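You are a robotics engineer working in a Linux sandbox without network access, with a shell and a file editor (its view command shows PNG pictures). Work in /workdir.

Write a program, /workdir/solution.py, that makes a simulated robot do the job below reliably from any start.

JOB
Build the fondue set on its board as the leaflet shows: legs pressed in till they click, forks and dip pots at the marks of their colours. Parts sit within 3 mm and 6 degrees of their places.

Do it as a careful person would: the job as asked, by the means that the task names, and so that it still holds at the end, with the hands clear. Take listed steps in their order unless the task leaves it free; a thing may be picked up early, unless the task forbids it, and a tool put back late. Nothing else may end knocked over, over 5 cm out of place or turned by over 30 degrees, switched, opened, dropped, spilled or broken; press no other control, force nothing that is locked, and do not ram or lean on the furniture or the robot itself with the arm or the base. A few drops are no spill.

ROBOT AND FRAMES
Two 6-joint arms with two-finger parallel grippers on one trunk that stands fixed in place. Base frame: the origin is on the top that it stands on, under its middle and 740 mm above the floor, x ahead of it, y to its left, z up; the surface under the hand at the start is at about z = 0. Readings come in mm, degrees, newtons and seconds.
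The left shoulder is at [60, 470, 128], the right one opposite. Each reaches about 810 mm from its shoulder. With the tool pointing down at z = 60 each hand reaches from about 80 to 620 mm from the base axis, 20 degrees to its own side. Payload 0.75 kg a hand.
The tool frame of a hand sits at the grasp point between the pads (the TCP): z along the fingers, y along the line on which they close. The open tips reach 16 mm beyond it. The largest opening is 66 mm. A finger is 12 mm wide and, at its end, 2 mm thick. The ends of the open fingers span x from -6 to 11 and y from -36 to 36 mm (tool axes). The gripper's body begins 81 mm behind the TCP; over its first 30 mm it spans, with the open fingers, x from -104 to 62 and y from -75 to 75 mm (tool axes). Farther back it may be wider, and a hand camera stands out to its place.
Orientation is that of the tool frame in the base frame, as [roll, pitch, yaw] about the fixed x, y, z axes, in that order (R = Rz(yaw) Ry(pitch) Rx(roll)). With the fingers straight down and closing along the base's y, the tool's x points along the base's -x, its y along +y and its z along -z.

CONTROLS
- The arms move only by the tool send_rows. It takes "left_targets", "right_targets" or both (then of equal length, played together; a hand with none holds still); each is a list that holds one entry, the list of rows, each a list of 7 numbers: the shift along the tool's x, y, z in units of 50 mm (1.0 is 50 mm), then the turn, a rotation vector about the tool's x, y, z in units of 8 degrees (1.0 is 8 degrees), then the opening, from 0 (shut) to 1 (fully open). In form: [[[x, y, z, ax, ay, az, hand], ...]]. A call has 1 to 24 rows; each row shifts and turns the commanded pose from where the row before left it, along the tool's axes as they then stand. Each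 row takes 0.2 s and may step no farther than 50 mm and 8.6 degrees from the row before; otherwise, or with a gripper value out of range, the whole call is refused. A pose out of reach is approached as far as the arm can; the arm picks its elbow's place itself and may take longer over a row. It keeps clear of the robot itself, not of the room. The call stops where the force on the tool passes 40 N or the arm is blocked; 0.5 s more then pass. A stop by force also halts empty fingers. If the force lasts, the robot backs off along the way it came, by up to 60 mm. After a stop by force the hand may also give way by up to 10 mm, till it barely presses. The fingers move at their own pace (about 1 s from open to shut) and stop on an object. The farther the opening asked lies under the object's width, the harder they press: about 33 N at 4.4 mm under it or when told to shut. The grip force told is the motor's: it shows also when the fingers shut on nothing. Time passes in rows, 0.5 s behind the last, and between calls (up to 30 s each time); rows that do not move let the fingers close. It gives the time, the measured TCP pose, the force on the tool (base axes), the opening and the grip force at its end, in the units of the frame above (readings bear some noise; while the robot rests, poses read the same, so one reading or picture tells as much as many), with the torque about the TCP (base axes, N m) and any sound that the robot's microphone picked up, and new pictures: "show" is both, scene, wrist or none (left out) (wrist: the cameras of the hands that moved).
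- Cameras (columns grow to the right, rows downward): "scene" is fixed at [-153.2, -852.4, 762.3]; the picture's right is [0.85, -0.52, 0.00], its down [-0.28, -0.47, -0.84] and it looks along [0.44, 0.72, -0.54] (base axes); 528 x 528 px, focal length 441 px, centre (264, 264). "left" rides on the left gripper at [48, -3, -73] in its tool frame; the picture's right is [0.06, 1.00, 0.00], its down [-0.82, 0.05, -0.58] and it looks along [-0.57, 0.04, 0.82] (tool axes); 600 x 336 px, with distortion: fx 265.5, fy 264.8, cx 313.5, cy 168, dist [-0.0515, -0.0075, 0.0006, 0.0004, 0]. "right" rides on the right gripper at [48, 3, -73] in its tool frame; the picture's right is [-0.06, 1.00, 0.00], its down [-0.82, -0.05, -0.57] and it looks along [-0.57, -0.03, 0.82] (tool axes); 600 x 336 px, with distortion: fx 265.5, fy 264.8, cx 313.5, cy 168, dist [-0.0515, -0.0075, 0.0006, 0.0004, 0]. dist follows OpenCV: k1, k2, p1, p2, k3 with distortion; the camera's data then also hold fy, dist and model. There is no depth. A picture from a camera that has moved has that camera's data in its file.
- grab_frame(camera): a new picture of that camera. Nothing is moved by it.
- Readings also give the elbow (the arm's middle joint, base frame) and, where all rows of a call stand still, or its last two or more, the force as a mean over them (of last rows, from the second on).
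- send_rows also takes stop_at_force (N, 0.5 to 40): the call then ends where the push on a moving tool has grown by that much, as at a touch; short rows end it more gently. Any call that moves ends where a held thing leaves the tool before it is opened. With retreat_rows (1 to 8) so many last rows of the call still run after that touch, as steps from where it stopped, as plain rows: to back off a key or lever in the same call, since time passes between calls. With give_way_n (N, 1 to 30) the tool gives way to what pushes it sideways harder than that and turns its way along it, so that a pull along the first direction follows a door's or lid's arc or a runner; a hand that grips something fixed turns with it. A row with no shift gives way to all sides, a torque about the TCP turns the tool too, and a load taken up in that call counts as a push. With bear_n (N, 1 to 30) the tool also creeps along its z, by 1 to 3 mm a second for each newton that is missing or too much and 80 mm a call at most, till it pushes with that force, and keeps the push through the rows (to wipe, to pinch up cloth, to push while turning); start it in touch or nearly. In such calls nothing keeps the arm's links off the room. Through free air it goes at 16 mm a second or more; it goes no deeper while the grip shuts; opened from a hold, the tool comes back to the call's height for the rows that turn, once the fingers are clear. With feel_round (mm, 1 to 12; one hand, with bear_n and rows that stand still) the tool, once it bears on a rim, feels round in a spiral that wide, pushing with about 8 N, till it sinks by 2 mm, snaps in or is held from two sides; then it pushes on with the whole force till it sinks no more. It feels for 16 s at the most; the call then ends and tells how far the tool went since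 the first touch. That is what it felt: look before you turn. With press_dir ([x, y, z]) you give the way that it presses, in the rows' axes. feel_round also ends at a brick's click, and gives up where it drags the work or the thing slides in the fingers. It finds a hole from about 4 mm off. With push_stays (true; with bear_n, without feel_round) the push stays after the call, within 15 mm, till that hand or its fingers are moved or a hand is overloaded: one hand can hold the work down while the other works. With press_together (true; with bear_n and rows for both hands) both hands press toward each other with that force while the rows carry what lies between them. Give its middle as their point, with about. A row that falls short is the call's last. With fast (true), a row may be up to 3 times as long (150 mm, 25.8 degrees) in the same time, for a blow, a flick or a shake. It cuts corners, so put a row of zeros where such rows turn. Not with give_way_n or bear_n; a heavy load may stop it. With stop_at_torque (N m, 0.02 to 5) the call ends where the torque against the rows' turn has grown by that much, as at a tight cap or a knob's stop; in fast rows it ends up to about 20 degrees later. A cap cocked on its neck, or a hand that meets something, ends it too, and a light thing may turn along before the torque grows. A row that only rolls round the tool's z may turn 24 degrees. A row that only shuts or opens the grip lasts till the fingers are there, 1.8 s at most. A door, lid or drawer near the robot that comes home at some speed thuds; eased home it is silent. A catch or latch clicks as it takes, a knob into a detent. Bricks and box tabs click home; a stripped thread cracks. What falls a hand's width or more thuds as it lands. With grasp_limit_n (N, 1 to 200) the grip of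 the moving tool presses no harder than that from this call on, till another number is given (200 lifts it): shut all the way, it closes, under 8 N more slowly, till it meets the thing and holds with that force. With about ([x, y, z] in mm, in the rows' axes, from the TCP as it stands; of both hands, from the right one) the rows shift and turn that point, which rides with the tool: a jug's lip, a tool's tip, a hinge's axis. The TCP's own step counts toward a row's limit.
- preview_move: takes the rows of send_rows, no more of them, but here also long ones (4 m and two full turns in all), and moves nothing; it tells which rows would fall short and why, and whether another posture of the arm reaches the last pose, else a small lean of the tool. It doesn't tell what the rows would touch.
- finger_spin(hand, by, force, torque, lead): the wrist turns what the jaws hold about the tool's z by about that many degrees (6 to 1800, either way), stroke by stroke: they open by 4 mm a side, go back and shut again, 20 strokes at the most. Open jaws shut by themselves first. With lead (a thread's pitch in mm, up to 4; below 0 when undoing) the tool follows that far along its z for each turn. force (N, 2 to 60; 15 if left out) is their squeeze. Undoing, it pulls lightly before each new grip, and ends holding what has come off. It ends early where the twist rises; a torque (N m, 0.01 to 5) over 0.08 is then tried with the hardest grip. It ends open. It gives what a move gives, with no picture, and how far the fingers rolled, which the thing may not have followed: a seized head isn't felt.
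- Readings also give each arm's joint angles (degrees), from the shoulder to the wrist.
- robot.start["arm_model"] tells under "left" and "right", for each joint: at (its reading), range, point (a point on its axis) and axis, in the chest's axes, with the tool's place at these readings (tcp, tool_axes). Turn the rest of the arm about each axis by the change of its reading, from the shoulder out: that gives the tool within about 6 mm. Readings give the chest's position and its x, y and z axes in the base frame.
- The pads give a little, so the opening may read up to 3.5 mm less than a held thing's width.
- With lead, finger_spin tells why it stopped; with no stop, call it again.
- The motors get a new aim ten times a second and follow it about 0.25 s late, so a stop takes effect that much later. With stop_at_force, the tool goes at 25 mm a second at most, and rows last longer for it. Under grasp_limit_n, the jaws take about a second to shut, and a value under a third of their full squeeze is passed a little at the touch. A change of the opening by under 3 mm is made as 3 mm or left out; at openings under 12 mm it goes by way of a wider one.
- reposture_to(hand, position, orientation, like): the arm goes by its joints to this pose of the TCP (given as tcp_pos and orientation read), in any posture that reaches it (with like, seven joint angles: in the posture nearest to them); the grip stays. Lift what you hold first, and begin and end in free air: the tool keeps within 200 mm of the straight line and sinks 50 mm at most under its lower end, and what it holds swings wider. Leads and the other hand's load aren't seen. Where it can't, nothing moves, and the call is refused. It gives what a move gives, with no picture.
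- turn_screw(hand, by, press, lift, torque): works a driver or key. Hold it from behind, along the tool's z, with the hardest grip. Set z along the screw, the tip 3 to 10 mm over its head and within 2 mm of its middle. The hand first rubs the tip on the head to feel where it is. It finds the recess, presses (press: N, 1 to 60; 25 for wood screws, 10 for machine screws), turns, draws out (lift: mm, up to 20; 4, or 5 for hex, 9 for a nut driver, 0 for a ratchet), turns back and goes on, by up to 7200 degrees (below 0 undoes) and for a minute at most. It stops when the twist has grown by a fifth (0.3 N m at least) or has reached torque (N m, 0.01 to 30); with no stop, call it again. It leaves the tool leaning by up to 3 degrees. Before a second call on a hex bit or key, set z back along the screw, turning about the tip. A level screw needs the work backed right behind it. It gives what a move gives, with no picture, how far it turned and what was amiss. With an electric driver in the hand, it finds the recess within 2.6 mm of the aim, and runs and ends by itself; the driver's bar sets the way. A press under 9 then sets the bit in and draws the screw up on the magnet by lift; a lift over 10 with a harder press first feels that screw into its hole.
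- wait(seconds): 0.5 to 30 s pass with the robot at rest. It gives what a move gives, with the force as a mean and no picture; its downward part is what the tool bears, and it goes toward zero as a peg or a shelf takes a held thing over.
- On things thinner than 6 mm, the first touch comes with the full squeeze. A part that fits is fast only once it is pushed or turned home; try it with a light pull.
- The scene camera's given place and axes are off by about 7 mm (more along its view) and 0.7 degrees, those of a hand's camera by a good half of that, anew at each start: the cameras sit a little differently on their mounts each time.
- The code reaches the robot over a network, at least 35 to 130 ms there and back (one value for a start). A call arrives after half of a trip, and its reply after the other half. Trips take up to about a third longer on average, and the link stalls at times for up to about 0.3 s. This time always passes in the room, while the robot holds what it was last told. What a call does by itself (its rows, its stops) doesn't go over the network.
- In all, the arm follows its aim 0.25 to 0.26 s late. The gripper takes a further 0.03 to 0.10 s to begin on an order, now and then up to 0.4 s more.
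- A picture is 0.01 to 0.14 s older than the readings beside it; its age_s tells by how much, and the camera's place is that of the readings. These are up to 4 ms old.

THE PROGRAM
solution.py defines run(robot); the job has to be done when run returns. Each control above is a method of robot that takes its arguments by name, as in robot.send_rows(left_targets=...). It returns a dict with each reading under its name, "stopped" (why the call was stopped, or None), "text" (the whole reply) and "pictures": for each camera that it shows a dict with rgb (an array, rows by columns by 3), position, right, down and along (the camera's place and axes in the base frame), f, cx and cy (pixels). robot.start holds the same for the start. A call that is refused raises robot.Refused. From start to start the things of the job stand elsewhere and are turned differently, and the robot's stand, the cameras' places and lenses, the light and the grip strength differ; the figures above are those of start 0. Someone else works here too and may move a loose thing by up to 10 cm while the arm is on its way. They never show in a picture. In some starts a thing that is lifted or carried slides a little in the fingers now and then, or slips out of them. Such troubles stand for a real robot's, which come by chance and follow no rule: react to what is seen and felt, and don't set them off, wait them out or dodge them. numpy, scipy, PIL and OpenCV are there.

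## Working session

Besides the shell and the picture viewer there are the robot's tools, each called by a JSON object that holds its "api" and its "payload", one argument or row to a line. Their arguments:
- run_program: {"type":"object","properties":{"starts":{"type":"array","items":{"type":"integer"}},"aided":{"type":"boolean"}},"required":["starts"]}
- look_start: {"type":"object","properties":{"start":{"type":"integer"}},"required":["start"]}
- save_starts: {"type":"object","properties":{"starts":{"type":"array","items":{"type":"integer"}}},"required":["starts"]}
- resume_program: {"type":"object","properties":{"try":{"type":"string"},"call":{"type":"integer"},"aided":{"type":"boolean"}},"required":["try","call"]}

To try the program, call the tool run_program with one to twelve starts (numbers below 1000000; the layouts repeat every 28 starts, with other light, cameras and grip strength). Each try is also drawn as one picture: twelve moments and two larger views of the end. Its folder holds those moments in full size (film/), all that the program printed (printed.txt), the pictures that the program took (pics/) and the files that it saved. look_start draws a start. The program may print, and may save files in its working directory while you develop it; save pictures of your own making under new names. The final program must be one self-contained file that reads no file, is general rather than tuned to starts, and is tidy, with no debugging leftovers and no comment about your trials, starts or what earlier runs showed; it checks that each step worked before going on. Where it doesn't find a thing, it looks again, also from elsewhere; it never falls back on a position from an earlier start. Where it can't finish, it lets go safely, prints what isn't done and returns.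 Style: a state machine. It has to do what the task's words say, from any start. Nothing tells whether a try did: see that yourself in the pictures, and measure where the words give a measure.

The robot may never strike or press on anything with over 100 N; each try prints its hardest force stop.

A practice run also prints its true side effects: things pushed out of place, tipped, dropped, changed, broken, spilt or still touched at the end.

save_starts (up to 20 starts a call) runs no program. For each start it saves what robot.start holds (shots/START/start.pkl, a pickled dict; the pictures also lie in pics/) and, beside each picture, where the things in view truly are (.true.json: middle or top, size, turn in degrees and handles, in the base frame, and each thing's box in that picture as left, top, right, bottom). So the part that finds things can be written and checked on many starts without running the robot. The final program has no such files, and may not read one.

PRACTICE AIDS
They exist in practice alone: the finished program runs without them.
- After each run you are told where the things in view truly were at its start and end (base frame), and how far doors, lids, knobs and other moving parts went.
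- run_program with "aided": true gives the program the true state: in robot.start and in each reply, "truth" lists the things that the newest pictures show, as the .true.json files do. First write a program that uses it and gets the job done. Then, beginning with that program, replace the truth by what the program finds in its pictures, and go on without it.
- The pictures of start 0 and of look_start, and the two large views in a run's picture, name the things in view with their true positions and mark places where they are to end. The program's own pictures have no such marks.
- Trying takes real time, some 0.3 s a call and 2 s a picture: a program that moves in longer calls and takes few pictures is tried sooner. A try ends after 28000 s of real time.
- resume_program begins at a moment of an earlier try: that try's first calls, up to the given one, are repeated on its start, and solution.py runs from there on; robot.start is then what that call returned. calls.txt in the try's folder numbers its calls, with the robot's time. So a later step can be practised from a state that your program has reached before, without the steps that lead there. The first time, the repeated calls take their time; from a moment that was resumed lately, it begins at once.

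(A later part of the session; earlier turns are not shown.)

```bash
cd /workdir && wc -l src/*.py dev/*.py && cat src/10_geom.py src/30_models.py
```

```text
   134 src/10_geom.py
   260 src/20_vision.py
   239 src/30_models.py
   292 src/40_arm.py
   211 src/50_plan.py
   133 src/60_scene.py
   378 src/70_job.py
    38 dev/base.py
    14 dev/build.py
    32 dev/e2.py
    52 dev/e3.py
     7 dev/ed.py
    19 dev/ins.py
    34 dev/kin.py
    38 dev/lib.py
    14 dev/mont.py
    13 dev/pics.py
    29 dev/refine.py
    12 dev/show.py
    73 dev/trace.py
    52 dev/v0.py
    10 dev/x1.py
    13 dev/x2.py
    22 dev/x3.py
    20 dev/x4.py
    14 dev/x5.py
  2153 total
"""Builds the fondue set on its board, in the order of the leaflet.

All planning is done in the board's frame: the origin lies on the table under the
middle of the burner's recess, x points to the far side, y to the fork bridge, z up.
Each arm is calibrated against the marks on the board with its own hand camera.
Lengths are in mm; angles are in radians unless a name or a call says degrees.
"""
from dataclasses import dataclass, field, replace
from enum import Enum, auto
from functools import lru_cache
from itertools import product

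import cv2
import numpy as np
from scipy.optimize import least_squares
from scipy.spatial.transform import Rotation

rad, deg, norm = np.radians, np.degrees, np.linalg.norm
EX, EY, EZ = np.eye(3)


# ---------------------------------------------------------------- poses

def turn(vector):
    return cv2.Rodrigues(np.asarray(vector, float))[0]


def turn_vector(matrix):
    return Rotation.from_matrix(matrix).as_rotvec()


def pose(position=(0, 0, 0), axes=None):
    out = np.eye(4)
    out[:3, 3] = position
    if axes is not None:
        out[:3, :3] = axes
    return out


def upright(x, y, z=0.0, yaw=0.0):
    return pose((x, y, z), turn(yaw * EZ))


def level(frame, z=None):
    """The frame stood upright, at another height if one is given."""
    return upright(*frame[:2, 3], frame[2, 3] if z is None else z, yaw_of(frame))


def inverse(frame):
    return pose(-frame[:3, :3].T @ frame[:3, 3], frame[:3, :3].T)


def apply(frame, points):
    return np.asarray(points, float) @ frame[:3, :3].T + frame[:3, 3]


def nudged(frame, twist):
    """The frame shifted by twist[:3] and turned about its own origin by twist[3:]."""
    return pose(frame[:3, 3] + twist[:3], turn(twist[3:]) @ frame[:3, :3])


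def shifted(frame, shift):
    return pose(frame[:3, 3] + shift, frame[:3, :3])


def twist_between(start, end):
    return np.r_[end[:3, 3] - start[:3, 3], turn_vector(end[:3, :3] @ start[:3, :3].T)]


def spread(*sigmas):
    """Covariance of a twist from three lengths and three angles in degrees."""
    return np.diag(np.r_[sigmas[:3], rad(sigmas[3:])] ** 2)


def wrap(angle):
    return (angle + np.pi) % (2 * np.pi) - np.pi


def yaw_of(frame):
    return np.arctan2(frame[1, 0], frame[0, 0])


def tilt_of(frame):
    return np.arccos(np.clip(frame[2, 2], -1, 1))


def polar(angle, radius=1.0):
    angle = np.asarray(angle, float)
    return radius * np.stack([np.cos(angle), np.sin(angle), 0 * angle], -1)


def tool_axes(heading, lean=0.0):
    """Fingers down, the camera facing `heading`, the tips swung forward by `lean`."""
    return turn(heading * EZ) @ turn((np.pi - lean) * EY)


# ---------------------------------------------------------------- arm kinematics

UPPER_ARM, FOREARM, HAND = np.array([59.55, 0.0, 300.0]), 300.0, 199.7
JOINT_LOW = rad([-170, -100, 21, -120, 15, -168])
JOINT_HIGH = rad([170, 67, 170, 120, 122, 168])


def forward(q):
    """Tool pose in the shoulder's frame and its Jacobian."""
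    waist = turn(q[0] * EZ)
    upper = waist @ turn(q[1] * EY)
    fore = upper @ turn(q[2] * EY)
    rolled = fore @ turn(q[3] * EZ)
    hand = rolled @ turn(q[4] * EY) @ turn(q[5] * EZ)
    elbow = upper @ UPPER_ARM
    wrist = elbow + FOREARM * fore[:, 2]
    tcp = wrist + HAND * hand[:, 2]
    axes = np.array([EZ, waist[:, 1], waist[:, 1], fore[:, 2], rolled[:, 1], hand[:, 2]])
    levers = tcp - np.array([0 * elbow, 0 * elbow, elbow, wrist, wrist, wrist])
    return pose(tcp, hand), np.vstack([np.cross(axes, levers).T, axes.T])


def backward(tool):
    """Elbow-up joint angles for a tool pose in the shoulder's frame, stretched if too far."""
    wrist = tool[:3, 3] - HAND * tool[:3, 2]
    upper, kink = norm(UPPER_ARM), np.arctan2(UPPER_ARM[0], UPPER_ARM[2])
    bend = np.arccos(np.clip((wrist @ wrist - upper ** 2 - FOREARM ** 2) / (2 * upper * FOREARM), -1, 1))
    waist = np.arctan2(wrist[1], wrist[0])
    shoulder = (np.arctan2(np.hypot(*wrist[:2]), wrist[2]) - kink
                - np.arctan2(FOREARM * np.sin(bend), upper + FOREARM * np.cos(bend)))
    rest = (turn(waist * EZ) @ turn((shoulder + bend + kink) * EY)).T @ tool[:3, :3]
    return np.array([waist, shoulder, bend + kink, np.arctan2(rest[1, 2], rest[0, 2]),
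                     np.arccos(np.clip(rest[2, 2], -1, 1)), np.arctan2(rest[2, 1], -rest[2, 0])])


def within_limits(q):
    return bool((q > JOINT_LOW).all() and (q < JOINT_HIGH).all())



# ---------------------------------------------------------------- solids

@dataclass(eq=False)
class Solid:
    """A box or, if `round`, a cylinder along its z, given by its middle and half sizes."""
    half: np.ndarray
    round: bool
    frame: np.ndarray

    def distance(self, points):
        """From points given as three rows of coordinates; zero inside."""
        x, y, z = abs(self.frame[:3, :3].T @ (np.reshape(points, (3, -1)) - self.frame[:3, 3:]))
        x, y = (np.sqrt(x * x + y * y), 0) if self.round else (x, y)
        return np.sqrt(sum(np.maximum(value - half, 0) ** 2 for value, half in zip((x, y, z), self.half)))

    def surface(self, step=12):
        counts = np.ceil(2 * self.half / step).astype(int) + 1
        if self.round:
            points = np.vstack([circles(z, self.half[0], count=3 * counts[0] + 3)
                                for z in np.linspace(-1, 1, counts[2]) * self.half[2]])
            return apply(self.frame, points)
        grid = np.array(list(product(*[np.linspace(-1, 1, count) for count in counts])))
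        return apply(self.frame, grid[abs(grid).max(1) == 1] * self.half)

    @property
    def extent(self):
        return abs(self.frame[:3, :3]) @ self.half

    @property
    def top(self):
        return self.frame[2, 3] + self.extent[2]


def box(x0, x1, y0, y1, z0, z1):
    low, high = np.array([x0, y0, z0], float), np.array([x1, y1, z1], float)
    return Solid((high - low) / 2, False, pose((high + low) / 2))


def post(radius, z0, z1, x=0.0, y=0.0):
    return Solid(np.array([radius, radius, (z1 - z0) / 2]), True, pose((x, y, (z0 + z1) / 2)))


def clearance(clouds, solids):
    """The least distance, up to 30 mm, from each cloud of points to the solids or the table."""
    clouds = np.ascontiguousarray(clouds.transpose(2, 0, 1))
    low, high = clouds.min(2).T, clouds.max(2).T
    least = np.minimum(low[:, 2], 30)
    for solid in solids:
        middle, extent = solid.frame[:3, 3], solid.extent
        near = np.maximum(middle - extent - high, low - middle - extent).max(1) < least
        if near.any():
            least[near] = np.minimum(least[near], solid.distance(clouds[:, near]).reshape(near.sum(), -1).min(1))
    return least


# ---------------------------------------------------------------- the gripper, in the tool's frame

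FULL_GAP = 66.0
PAD_X = 2.0
GRIPPER_BODY = np.vstack([solid.surface(step) for solid, step in (
    (box(-25, 25, -75, 75, -106, -79), 14), (box(-105, -39, -28, 28, -140, -96), 16),
    (box(36, 62, -12, 12, -92, -66), 14), (box(-32, 26, -34, 34, -235, -125), 30))])


def finger_points(gap):
    """Points on the two fingers, from sections given as z, least x, greatest x and thickness."""
    sections = np.array([(18, -5, 9, 2.5), (-38, -15, 21, 21), (-45, -17, 26, 29), (-81, -24, 26, 42)])
    depths = np.r_[np.linspace(18, -38, 8), -45, -57, -69]
    least, most, thick = (np.interp(-depths, -sections[:, 0], sections[:, k]) for k in (1, 2, 3))
    return [np.array([(x, side * (gap / 2 + y), z) for z, a, b, c in zip(depths, least, most, thick)
                      for x in (a, (a + b) / 2, b) for y in (0, c)]) for side in (-1, 1)]


def finger_hulls(gap):
    """What the camera sees of the fingers, as convex pieces."""
    tip = [(x, y, 17.5) for x in (-4, 7.5) for y in (0.6, 1.5)] + [(-17, 2.5, -58), (20.5, 20, -39), (-10, 20, -39)]
    root = [(-17, 2.5, -58), (21, 8, -41), (21.5, 31, -41), (19, 35, -44), (5, 42, -64)]
    return [(np.array(hull) + gap / 2 * EY) * (1, side, 1) for hull in (tip, root) for side in (-1, 1)]


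def finger_edges(gap):
    lines = [((-3.9, 1.2, 15), (-13.5, 1.2, -38), -EY), ((8.6, 0.9, 14), (18, 15.7, -25), EY + EZ),
             ((6.5, 0.3, 16.6), (-1.7, 1.1, 18.8), EZ - EY)]
    return [border((start + gap / 2 * EY) * (1, side, 1), (end + gap / 2 * EY) * (1, side, 1), out * (1, side, 1), "dark")
            for start, end, out in lines for side in (-1, 1)]


# ---------------------------------------------------------------- the fixtures

BOARD_TOP, RECESS_FLOOR, BRIDGE_TOP = 22.0, 11.0, 130.0
FORK_MARKS = {"purple": (50, 135), "white": (0, 135), "blue": (-50, 135),
              "green": (50, 175), "yellow": (0, 175), "red": (-50, 175)}
DIP_MARKS = {"blue": (68, -155), "yellow": (0, -155), "green": (-68, -155)}
SOCKETS = polar(rad([0, 240, 120]), 66)[:, :2]

BOARD = [box(-105, 105, -186, 200, 0, BOARD_TOP), box(-90, 90, 115, 195, 118, BRIDGE_TOP),
         post(5, BOARD_TOP, 118, 78, 155), post(5, BOARD_TOP, 118, -78, 155)]
BOARD_EDGES = [
    rim(31, 22.2, "dark"), border((105, -180, 22), (105, 190, 22), EX), border((-105, -180, 22), (-105, 190, 22), -EX),
    *(edge for at in SOCKETS for edge in carried([rim(4.15, 22.5, "dark"), rim(8.9, 22.7)], upright(*at))),
    *(edge for colour, at in DIP_MARKS.items()
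      for edge in carried([rim(31, 22.5, colour), rim(25.3, 22.5, colour, hollow=True)], upright(*at)))]
BRIDGE_EDGES = [
    *(border((x, 118, 130.3), (x, 192, 130.3), np.sign(x) * EX) for x in (-90, 90)),
    *(border((-85, y, 130.3), (85, y, 130.3), np.sign(y - 155) * EY) for y in (115, 195)),
    *(edge for colour, at in FORK_MARKS.items()
      for edge in carried([rim(14.9, 130.9, colour), rim(4.75, 130.9, "dark")], upright(*at)))]
BRIDGE_SIGNS = [Sign(circles(131, 10, count=6) + (*FORK_MARKS[colour], 0), colour)
                for colour in ("purple", "green", "blue", "red", "yellow", "white")]
DIP_MARK_SIGNS = [Sign(circles(22.5, 28, count=14) + (*at, 0), colour) for colour, at in DIP_MARKS.items()]

RACK = [box(-100, 100, -62, 65, 0, 20), box(-90, 90, -20, 60, 116, 128),
        box(-90, -76, -16, 56, 20, 116), box(76, 90, -16, 56, 20, 116)]
RACK_FORKS = {"purple": (0, 40), "green": (50, 0), "red": (0, 0), "blue": (-50, 40), "yellow": (50, 40),
              "white": (-50, 0)}
RACK_LEGS = [(60, -44), (0, -44), (-60, -44)]

RING_STAND_TOP = 18.0
RING_STAND = [box(-81, 81, 22, 34, 0, 18), box(-81, 81, -34, -22, 0, 18), box(-11, 11, -22, 22, 0, 12)]

LEAFLET = [box(0, 190, -215, 215, 0, 5), *carried([box(0, 40, -215, 215, 0, 320)], pose(axes=turn(rad(14) * EY)))]
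LEAFLET_SIGNS = [Sign(np.linspace((2, -200, 6), (2, 200, 6), 12), "cream"),
                 Sign(np.linspace((-12, -200, 0), (-12, 200, 0), 12), "cream", False),
                 Sign(np.array([(x, y, 0) for x in (0, 10) for y in (-225, 225)]), "cream", False)]

# In the robot's base frame: the arms' feet, the scene camera's stand and the limits of the working space.
ROBOT = [*(post(radius, 0, top, 60, y) for y in (-470, 470) for radius, top in ((108, 15), (76, 85), (60, 160))),
         post(60, 0, 120, -22), post(35, 0, 500, -22), box(-260, -30, -70, 70, 0, 700),
         box(800, 900, -900, 900, 0, 900),
         box(-200, 900, 870, 900, 0, 900), box(-200, 900, -900, -870, 0, 900)]


# ---------------------------------------------------------------- the parts

@dataclass(eq=False)
class Kind:
    """What a part looks like and how it is handled. Its frame stands upright under its middle."""
    edges: list
    solids: list
    signs: list
    pinch: tuple        # radius and height of the point between the pads
    depth: float        # how far that point lies beyond the TCP
    width: float        # what the fingers close on
    opening: float      # the gap with which they come and go
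    leans: tuple        # degrees, the best first
    sink: float         # how deep it enters its seat
    turns: int = 24     # its symmetry
    play: float = 0.5   # how well it is lined up before it is lowered
    shows_from: float = 8   # the height at which its edges begin
    hangs: float = 0    # how deep it hangs in a hole of the bridge, if it can't stand by itself


HANDLE = pose((0, 0, 32.5), turn(rad(82) * EY))

BURNER = Kind([rim(19.95, 35.1, "dark", 1), rim(19.9, 34.1, "dark", -1), rim(29.6, 35.1), rim(29.7, 1.5, side=-1)],
              [post(30, 0, 35)],
              [Sign(circles(35, 25), "cream"), Sign(circles(33, 6, 13, count=6), "black"),
               Sign(circles(35, 38), "cream", False), Sign(circles(35, 40), "black", False)],
              (0, 24), 8, 60, 66, (5, 15, 25, -5), 11)
SNUFFER = Kind([rim(26.78, 9, "brass", 1), rim(26.76, 7.6, "brass", -1), rim(7.25, 23.1, "dark", 1),
                flanks(6.5, 14, 7.4, 22, "dark")], [post(27, 0, 10), post(8, 10, 24)],
               [Sign(circles(9, 20), "brass"), Sign(circles(22, 2, count=3), "black"),
                Sign(circles(9, 34), "brass", False)],
               (0, 19), 9.5, 14.4, 34, (5, 15, 25, -5), 8)
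LEG = Kind([flanks(6.3, 21, 6.3, 72, "dark"), rim(7.6, 11, "dark", -1), rim(7.8, 81, "dark", 1),
            rim(7.8, 81, "bright", -1), flanks(2.9, 84, 1.6, 87)],
           [post(8, 11, 81), post(3.5, 0, 87)], [Sign(np.linspace(18 * EZ, 76 * EZ, 8), "black")],
           (0, 62), 6, 12.6, 32, (10, 20, 0, 30, 36), 11, shows_from=11, hangs=11)
# A leg slides through the fingers before it clicks, so it is pressed on its collar, astride its pin.
LEG_PIN = replace(LEG, pinch=(0, 83), depth=15.5, width=5.6, opening=9, leans=(10, 20, 30), sink=0, hangs=0)
RING = Kind([rim(76.8, 6, "dark", 1), rim(76.8, 0.3, "dark", -1), rim(45.4, 6, "dark", -1, True),
             rim(45.2, 1, "dark", 1, True),
             *(edge for at in SOCKETS for edge in carried([rim(3.4, 6)], upright(*at)))], [post(77, 0, 6)],
            [Sign(circles(6, 54, 70), "black"), Sign(circles(6, 87, count=14), "black", False),
             Sign(circles(6, 12, 30, count=6), "black", False)],
            (61, 3), 10, 31.5, 44, (0, 10, 20), 6, 3)
POT = Kind([rim(59.7, 62.6, "red", hollow=True), rim(64.25, 63.1, side=1), rim(63.25, 15.8, side=-1),
            *carried([flanks(8.1, 80, 9.6, 116, "red")], HANDLE)],
           [post(65, 0, 63), *carried([post(11, 62, 124)], HANDLE)],
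           [Sign(circles(62, 62.3, count=16), "red"), Sign(circles(62, 25, 50), "cream"),
            Sign(circles(62, 90), "red", False)],
           (61.5, 45), 2, 5, 28, (0, 10, 20), 8, 1)
HANDLE_SIGNS = [Sign(apply(HANDLE, np.linspace(85 * EZ, 118 * EZ, 6)), "red"),
                *(Sign(apply(HANDLE, [(0, y, z) for y in (-24, 24) for z in (100, 110, 120)]), tone, False)
                  for tone in ("red", "cream"))]
LID = Kind([rim(64.5, 11.4, side=1), rim(64.5, 8, side=-1), rim(11.3, 39.3, side=1)],
           [post(65, 0, 14), post(35, 14, 22), post(13, 22, 40)],
           [Sign(circles(14, 30, 56), "red"), Sign(circles(10, 76, count=14), "red", False)],
           (0, 35), 8, 24, 46, (5, 15, 25, 35), 8)


def dip_kind(colour):
    return Kind([rim(22.45, 37.5, colour, hollow=True), rim(25.85, 37.1, side=1), flanks(24.2, 8, 25.5, 33),
                 rim(24.1, 2.75, side=-1)], [post(26, 0, 38)],
                [Sign(circles(37, 24.3, count=14), colour), Sign(circles(37, 7, 16, count=6), "cream"),
                 Sign(circles(37, 45), colour, False)],
                (0, 28), 5, 51, 66, (5, 15, 25, -5), 11)


def fork_kind(colour):
    contrast = None if colour == "white" else colour
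    return Kind([flanks(6.95, 106, 6.9, 135), flanks(6.9, 135, 6.3, 153, contrast), rim(5, 159.8, contrast, 1),
                 rim(6.2, 102, side=-1)], [post(7, 102, 160), post(2, 0, 102)],
                [Sign(np.linspace(108 * EZ, 156 * EZ, 8), colour)],
                (0, 128), 6, 13.8, 28, (5, 13, -3, 21, 30, 40), 102, play=0.8, shows_from=102, hangs=101)


@dataclass(eq=False)
class Part:
    name: str
    kind: Kind
    seat: np.ndarray
    stored: np.ndarray = None   # its place in the rack
    frame: np.ndarray = None
    handled: bool = False
    placed: bool = False
    moves: int = 0
    failures: int = 0

    @property
    def solids(self):
        return [] if self.frame is None else carried(self.kind.solids, self.frame)


def parts_in_order():
    return [Part("burner", BURNER, upright(0, 0, RECESS_FLOOR)),
            Part("snuffer", SNUFFER, upright(0, 0, RECESS_FLOOR + 27.5)),
            *(Part(f"leg {k + 1}", LEG, upright(*SOCKETS[k], 12.5), upright(*RACK_LEGS[k], 9))
              for k in range(3)),
            Part("trivet ring", RING, upright(0, 0, 93.5)),
            Part("pot", POT, upright(0, 0, 91.5)),
            Part("lid", LID, upright(0, 0, 146.5)),
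            *(Part(f"{colour} dip pot", dip_kind(colour), upright(*at, RECESS_FLOOR))
              for colour, at in DIP_MARKS.items()),
            *(Part(f"{colour} fork", fork_kind(colour), upright(*at, BRIDGE_TOP - 101),
                   upright(*RACK_FORKS[colour], 26))
              for colour, at in FORK_MARKS.items())]
```

```bash
cd /workdir && cat src/70_job.py
```

```text
# ---------------------------------------------------------------- the job

SURVEY_ROUNDS = [[(75, 250, 0), (40, 300, 0), (5, 300, 0), (-30, 260, 0)],
                 [(-25, 380, 10), (5, 400, 0), (35, 400, -30), (65, 380, 25)],
                 [(80, 180, 10), (30, 180, 0), (-30, 180, -30), (-10, 400, 70)]]
FIRST_LOOKS = [(25, 260, 55), (50, 330, 25), (15, 300, 85), (0, 260, 80), (60, 380, 10)]
UNKNOWN_ROOM = [box(-400, 400, -900, 900, 0, 180), box(130, 400, -900, 900, 0, 300)]
MOST_FAILURES, MOST_MOVES = 7, 12
# How a part may lie in the fingers, in the tool's axes: as it was gripped, and after it has slid.
GRIPPED = spread(0.3, 0.6, 0.3, 0.8, 0.3, 0.6)
UNMOVED = spread(0.05, 0.1, 0.05, 0.1, 0.05, 0.1)
SLID = spread(1.2, 0.4, 1.2, 2, 2.5, 1)
SLIDES = list(product((0, 1.5, 3, 5, 7.5, 10.5), (0, -3, 3, -7, 7)))    # mm down and degrees of swing


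class State(Enum):
    CALIBRATE = auto()
    SURVEY = auto()
    CHOOSE = auto()
    SEARCH = auto()
    PLAN = auto()
    APPROACH = auto()
    GRASP = auto()
    LIFT = auto()
    CARRY = auto()
    INSERT = auto()
    PRESS = auto()
    RELEASE = auto()
    VERIFY = auto()
    RECOVER = auto()
    FINISH = auto()


class Job:
    """The state machine. Each state is the method of its name and returns the next state."""

    def __init__(self, robot):
        self.robot = robot
        self.arms = [Arm(robot, "left"), Arm(robot, "right")]
        self.scene = Scene()
        self.views = []
        self.part = self.transfer = None
        self.held = None    # the part's frame in the tool's, while it is gripped

    def run(self, state=State.CALIBRATE):
        while state is not None:
            trace("state", None, state=state, job=self)  #D
            try:
                state = getattr(self, state.name.lower())()
            except (Halted, self.robot.Refused) as reason:
                print(f"Stopped in {state.name}: {reason}")
                trace("halt", None, reason=str(reason))  #D
                state = None if state is State.FINISH else State.RECOVER

    # ------------------------------------------------------------ helpers

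    @property
    def arm(self):
        return self.transfer.arm

    def travel(self, arm, goal):
        other, = (other for other in self.arms if other is not arm)
        loaded = self.held is not None and arm is self.arm
        solids = self.scene.obstacles(self.part if loaded else None) + other.solids
        load = apply(self.held, np.vstack([solid.surface() for solid in self.part.kind.solids])) if loaded else None
        corners = plan_path(arm, goal, max(arm.gap, arm.opening), solids, load)
        if corners is None:
            raise Halted("no free way")
        arm.sweep(corners)

    def park(self, arm):
        home = overlook(arm, -10, 230)
        if abs(arm.q - home).max() > 0.2:
            self.travel(arm, home)

    def observe(self):
        """Looks at the part where it should stand, and fits it in all pictures since the arm came."""
        part, view = self.part, self.arm.look()
        self.arm.correct(view, self.scene.solids())
        prior = SET_DOWN if part.handled else NEARBY
        alone = self.scene.fit(part, [view], part.frame, prior)
        self.views.append(view)
        guess = shifted(part.frame, (alone.frame - part.frame)[:3, 3] * (1, 1, 0))
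        return alone.good and self.scene.fit(part, self.views, guess, prior, windows=(6, 4, 2.5, 2))

    def observe_held(self, just_gripped=False):
        """Looks at the part between the fingers, and notes how it lies there."""
        arm, part = self.arm, self.part
        if not self.holding():
            raise Halted(f"the {part.name} isn't in the fingers")
        view = arm.look()
        part.frame = arm.tool @ self.held
        arm.correct(view, self.scene.solids())
        axes, pinch = np.kron(np.eye(2), arm.tool[:3, :3]), apply(arm.tool, (PAD_X, 0, part.kind.depth))
        expected, hinge = arm.tool @ self.held, arm.tool[:3, 0 if part.kind.pinch[0] else 1]
        sights = [(view, self.scene.mask(view, expected, part.kind, part), part.kind.edges)]

        def fitted(prior, down=0, swing=0):
            guess = nudged(pose(pinch), np.r_[-down * EZ, rad(swing) * hinge]) @ pose(-pinch) @ expected
            return fit_outline(sights, guess, axes @ prior @ axes.T, pinch, (4, 2.5, 2), floor_under(guess))

        def merit(fit):
            change = twist_between(pose(pinch), fit.frame @ inverse(expected) @ pose(pinch))
            return fit.score - 0.4 * (norm(change[:3]) + deg(norm(change[3:])))
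        fit = fitted(GRIPPED if just_gripped else UNMOVED)
        slid = fit if just_gripped else max((fitted(SLID, *slide) for slide in SLIDES), key=merit)
        trace("held", arm, change=twist_between(self.held, inverse(arm.tool) @ fit.frame) * np.r_[1, 1, 1, 57.3, 57.3, 57.3], slid=twist_between(self.held, inverse(arm.tool) @ slid.frame) * np.r_[1, 1, 1, 57.3, 57.3, 57.3], scores=np.array([fit.score, slid.score, fit.share, slid.share]), took=merit(slid) > 1.1 * fit.score + 2.5, at=fit.frame[:3, 3], view=view)  #D
        if merit(slid) > 1.1 * fit.score + 2.5:
            fit = slid
        trace("fit", None, part=part.name, views=[view], masks=[sights[0][1]], guess=expected, fit=fit)  #D
        if fit.matched > 7 and fit.share > 0.35:
            self.held = inverse(arm.tool) @ fit.frame
        part.frame = arm.tool @ self.held

    def look_at_handle(self, frame):
        """Fits the pot from farther up, since the fingers hide its handle from close by."""
        arm = self.arm
        arm.grip(FULL_GAP)
        for side in rad([0, 180, 90, 270]):
            target = apply(level(frame), polar(side, 70) + 45 * EZ)
            for q in viewpoints(arm, target, 260, self.scene.obstacles(), (0, -12, 12))[:1]:
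                self.travel(arm, q)
                view = arm.look()
                arm.correct(view, self.scene.solids())
                fit = self.scene.fit(self.part, [view], frame, SET_DOWN)
                score, turned = handle_search([view], fit.frame if fit.good else frame)
                trace("handle", arm, score=score, turned=turned, view=view)  #D
                if fit.good and score > 0.8:
                    return self.scene.fit(self.part, [view], turned, STANDING, windows=(5, 4, 2.5, 2))
        return None

    def holding(self):
        width = self.part.kind.width
        return self.held is not None and max(width - 5, width / 2) < self.arm.gap < width + 4

    def failed(self, reason):
        self.part.failures += 1
        trace("failed", None, part=self.part.name, reason=reason)  #D

    def tool_for(self, height):
        """The tool's pose that has the held part so high above its goal."""
        return shifted(self.transfer.goal, height * EZ) @ inverse(self.held)

    # ------------------------------------------------------------ states

    def calibrate(self):
        for arm in sorted(self.arms, key=lambda arm: -abs(arm.q[0])):
            arm.retake_aim()
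            arm.sweep([overlook(arm, -10, 230)])
        for arm in self.arms:
            arm.send([np.zeros(6)])
            calibration = Calibration(arm)
            for station in FIRST_LOOKS:
                arm.sweep([overlook(arm, *station)])
                if calibration.add() and len(calibration.sightings) > 1:
                    break
            if not calibration.sightings:
                print(f"The {arm.side} arm's camera didn't find the board.")
                return State.FINISH
            around = carried(ROBOT, arm.base @ inverse(arm.shoulder)) + BOARD + UNKNOWN_ROOM
            target = np.array([0, 90, 70] if arm.side == "left" else [0, -90, 20])
            candidates = [q for distance in (280, 340, 400)
                          for q in viewpoints(arm, target, distance, around, (0, 12, -12, 25))]
            for q in sorted(most_varied(candidates, 6), key=lambda q: q[5]):
                arm.sweep(plan_path(arm, q, FULL_GAP, around) or [arm.q])
                calibration.add()
            self.views += calibration.finish()
            arm.sweep(plan_path(arm, overlook(arm, -10, 230), FULL_GAP, around) or [arm.q])
        left, right = (arm.base[:2, 3] for arm in self.arms)
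        heading = np.arctan2(right[0] - left[0], left[1] - right[1])
        self.scene.surroundings = carried(ROBOT, upright(*(left + right) / 2, 0, heading) @ upright(-60, 0))
        return State.SURVEY

    def survey(self):
        for stations in SURVEY_ROUNDS:
            for arm in self.arms:
                for station in stations:
                    arm.sweep([overlook(arm, *station)])
                    self.views.append(arm.look())
                arm.sweep([overlook(arm, -10, 230)])
            if self.scene.find_all(self.views):
                break
        return State.CHOOSE

    def choose(self):
        self.part = next((part for part in self.scene.parts if not part.placed), None)
        return State.FINISH if self.part is None else State.PLAN

    def search(self):
        """Looks for the part round where it was last, from several sides."""
        part, scene = self.part, self.scene
        last, part.frame, views = part.frame, None, []
        if last is None:
            return State.FINISH
        arm = min(self.arms, key=lambda arm: norm(arm.base[:2, 3] - last[:2, 3]))
        self.park(self.arms[arm is self.arms[0]])
        arm.grip(FULL_GAP)
        places = places_around(last[:2, 3], 160, 4)
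        for q in most_varied(viewpoints(arm, (*last[:2, 3], 40), 330, scene.obstacles()), 4):
            self.travel(arm, q)
            views.append(arm.look())
            arm.correct(views[-1], scene.solids())
            if not part.handled:
                scene.find(part, views, places)
            for z in (0, BOARD_TOP, last[2, 3]) if part.handled else ():
                part.frame = scene.search(part, views, places, z) if part.frame is None else part.frame
            if part.frame is not None:
                return State.PLAN
        return State.FINISH

    def plan(self):
        part = self.part
        part.moves += 1
        if part.failures > MOST_FAILURES or part.moves > MOST_MOVES:
            return State.FINISH
        if part.frame is None:
            return State.SEARCH
        transfer = plan_transfer(self.arms, part, self.scene.obstacles(part))
        if transfer is None:
            print(f"No way to handle the {part.name}.")
            return State.FINISH
        self.transfer = transfer
        return State.APPROACH

    def approach(self):
        arm, part = self.arm, self.part
        other = self.arms[arm is self.arms[0]]
        self.park(other)
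        if part.kind is POT:
            fit = self.look_at_handle(part.frame)
            if not fit:
                return State.SEARCH
            part.frame = level(fit.frame, part.frame[2, 3])
            self.transfer = plan_transfer([arm, other], part, self.scene.obstacles(part)) or self.transfer
            if self.arm is not arm:
                return State.PLAN
        arm.grip(part.kind.opening)
        self.travel(arm, arm.joints_for(backed_off(part.frame @ self.transfer.grasp)))
        self.views = []
        return State.GRASP

    def grasp(self):
        arm, part, kind = self.arm, self.part, self.part.kind
        for distance in (34, 0):
            fit = self.observe()
            if not fit:
                self.failed("not where it was")
                return State.SEARCH
            moved = (fit.frame - part.frame)[:3, 3] * (1, 1, 0)
            part.frame = shifted(part.frame, moved)
            if norm(moved) > 8:
                return State.PLAN if part.handled else State.SEARCH
            tool = fit.frame @ self.transfer.grasp
            arm.straight(backed_off(tool, distance), free=kind is not LEG_PIN or distance > 0)
        for _ in range(0 if kind is LEG_PIN else 3):
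            miss = apply(inverse(tool) @ arm.tool, (PAD_X, 0, kind.depth)) - (PAD_X, 0, kind.depth)
            trace("graspmiss", arm, miss=miss)  #D
            if (abs(miss) < (1.5, 1, 2)).all():
                break
            arm.run_up(tool, -14 * tool[:3, 2])
        arm.look()
        trace("gripping", arm, miss=apply(inverse(tool) @ arm.tool, (PAD_X, 0, kind.depth)) - (PAD_X, 0, kind.depth))  #D
        self.held, part.handled = inverse(arm.tool) @ fit.frame, True
        self.held[1, 3] -= apply(self.held @ self.transfer.grasp, (PAD_X, 0, kind.depth))[1]
        arm.grip(0)
        if kind is LEG_PIN:
            return State.PRESS
        self.observe_held(just_gripped=True)
        return State.LIFT

    def lift(self):
        """Raises the part clear of the place that it is at."""
        part, transfer = self.part, self.transfer
        place = min(transfer.origin, transfer.goal, key=lambda frame: norm((frame - part.frame)[:2, 3]))
        height = max(place[2, 3] + part.kind.sink + HOVER, part.frame[2, 3])
        self.arm.straight(level(part.frame, height) @ inverse(self.held))
        self.observe_held()
        return State.CARRY

    def carry(self):
        self.travel(self.arm, self.arm.joints_for(self.tool_for(self.part.kind.sink + HOVER)))
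        self.observe_held()
        return State.INSERT

    def insert(self):
        arm, kind = self.arm, self.part.kind
        arm.heard = []
        for attempt in range(7):
            arm.run_up(self.tool_for(kind.sink + 8), (HOVER - 8) * EZ)
            self.observe_held()
            miss = twist_between(self.transfer.goal, self.part.frame)
            trace("aligned", arm, miss=miss * np.r_[1, 1, 1, 57.3, 57.3, 57.3])  #D
            if norm(miss[:2]) < kind.play * (1 + 0.2 * attempt):
                break
        for height, step in [(kind.sink - 12, 4), (0, 8)] if kind.sink > 12 else [(0, 4)]:
            arm.straight(self.tool_for(height), step, free=False)
            self.observe_held()
            miss = twist_between(self.transfer.goal, self.part.frame)
            trace("lowered", arm, miss=miss * np.r_[1, 1, 1, 57.3, 57.3, 57.3])  #D
            if miss[2] > height + 3.3:
                self.failed("it doesn't go down")
                return State.LIFT if self.part.failures % 3 else State.RELEASE
        return State.RELEASE

    def press(self):
        self.arm.press_down()
        return State.RELEASE

    def release(self):
        arm = self.arm
        self.part.frame, self.held = arm.tool @ self.held, None
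        arm.grip(self.part.kind.opening)
        arm.straight(backed_off(arm.tool))
        return State.VERIFY

    def verify(self):
        part, goal, view = self.part, self.transfer.goal, self.arm.look()
        self.arm.correct(view, self.scene.solids())
        fit = self.scene.fit(part, [view], goal, SET_DOWN)
        if not fit.good:
            self.failed("not seen at its place")
            return State.SEARCH
        if part.kind is POT:
            seen = self.look_at_handle(fit.frame)
            fit.frame = nudged(fit.frame, np.r_[np.zeros(5), wrap(yaw_of(seen.frame) - yaw_of(fit.frame)) if seen else 0])
        miss = twist_between(goal, fit.frame)
        trace("verify", None, part=part.name, miss=miss * np.r_[1, 1, 1, 57.3, 57.3, 57.3], heard=self.arm.heard)  #D
        seated = norm(miss[:2]) < 2.6 and abs(miss[2]) < 4 and norm(miss[3:]) < rad(5)
        part.frame = goal if seated else fit.frame
        if self.transfer.final and not seated:
            self.failed("not seated")
        part.placed = seated and self.transfer.final
        if part.kind in (LEG, LEG_PIN):
            part.kind = LEG_PIN if part.placed else LEG
            part.placed = part.placed and self.arm.clicked
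        return State.CHOOSE

    def recover(self):
        """After a stop: goes on if the part is still held, and else backs off and looks for it."""
        if self.transfer is None:
            return State.FINISH
        arm, part, transfer = self.arm, self.part, self.transfer
        self.failed("stopped")
        if part.failures > MOST_FAILURES + 2:
            return State.FINISH
        if self.holding() and part.kind is not LEG_PIN:
            if part.failures % 3 == 0:
                self.transfer = replace(transfer, goal=transfer.origin, final=False)
            self.observe_held()
            return State.LIFT
        if self.held is not None:
            part.frame, self.held = arm.tool @ self.held, None
        arm.grip(part.kind.opening)
        if arm.tool[2, 3] < 230:
            arm.straight(backed_off(arm.tool))
        return State.SEARCH

    def finish(self):
        for part in self.scene.parts:
            if not part.placed:
                print(f"Not done: the {part.name} isn't in its place.")
                break
        if self.part is not None and not self.part.placed and self.held is None and self.part.frame is not None and self.part.failures < 99:  #D
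            i = self.scene.parts.index(self.part); self.part.failures = 99  #D
            for p in self.scene.parts[i:max(i + 1, 8)]: p.placed = True  #D
            return State.CHOOSE  #D
        if self.held is not None:
            self.arm.grip(self.part.kind.opening)
            self.held = None
            self.arm.straight(backed_off(self.arm.tool))
        for arm in self.arms:
            self.park(arm)


def run(robot):
    Job(robot).run()
```

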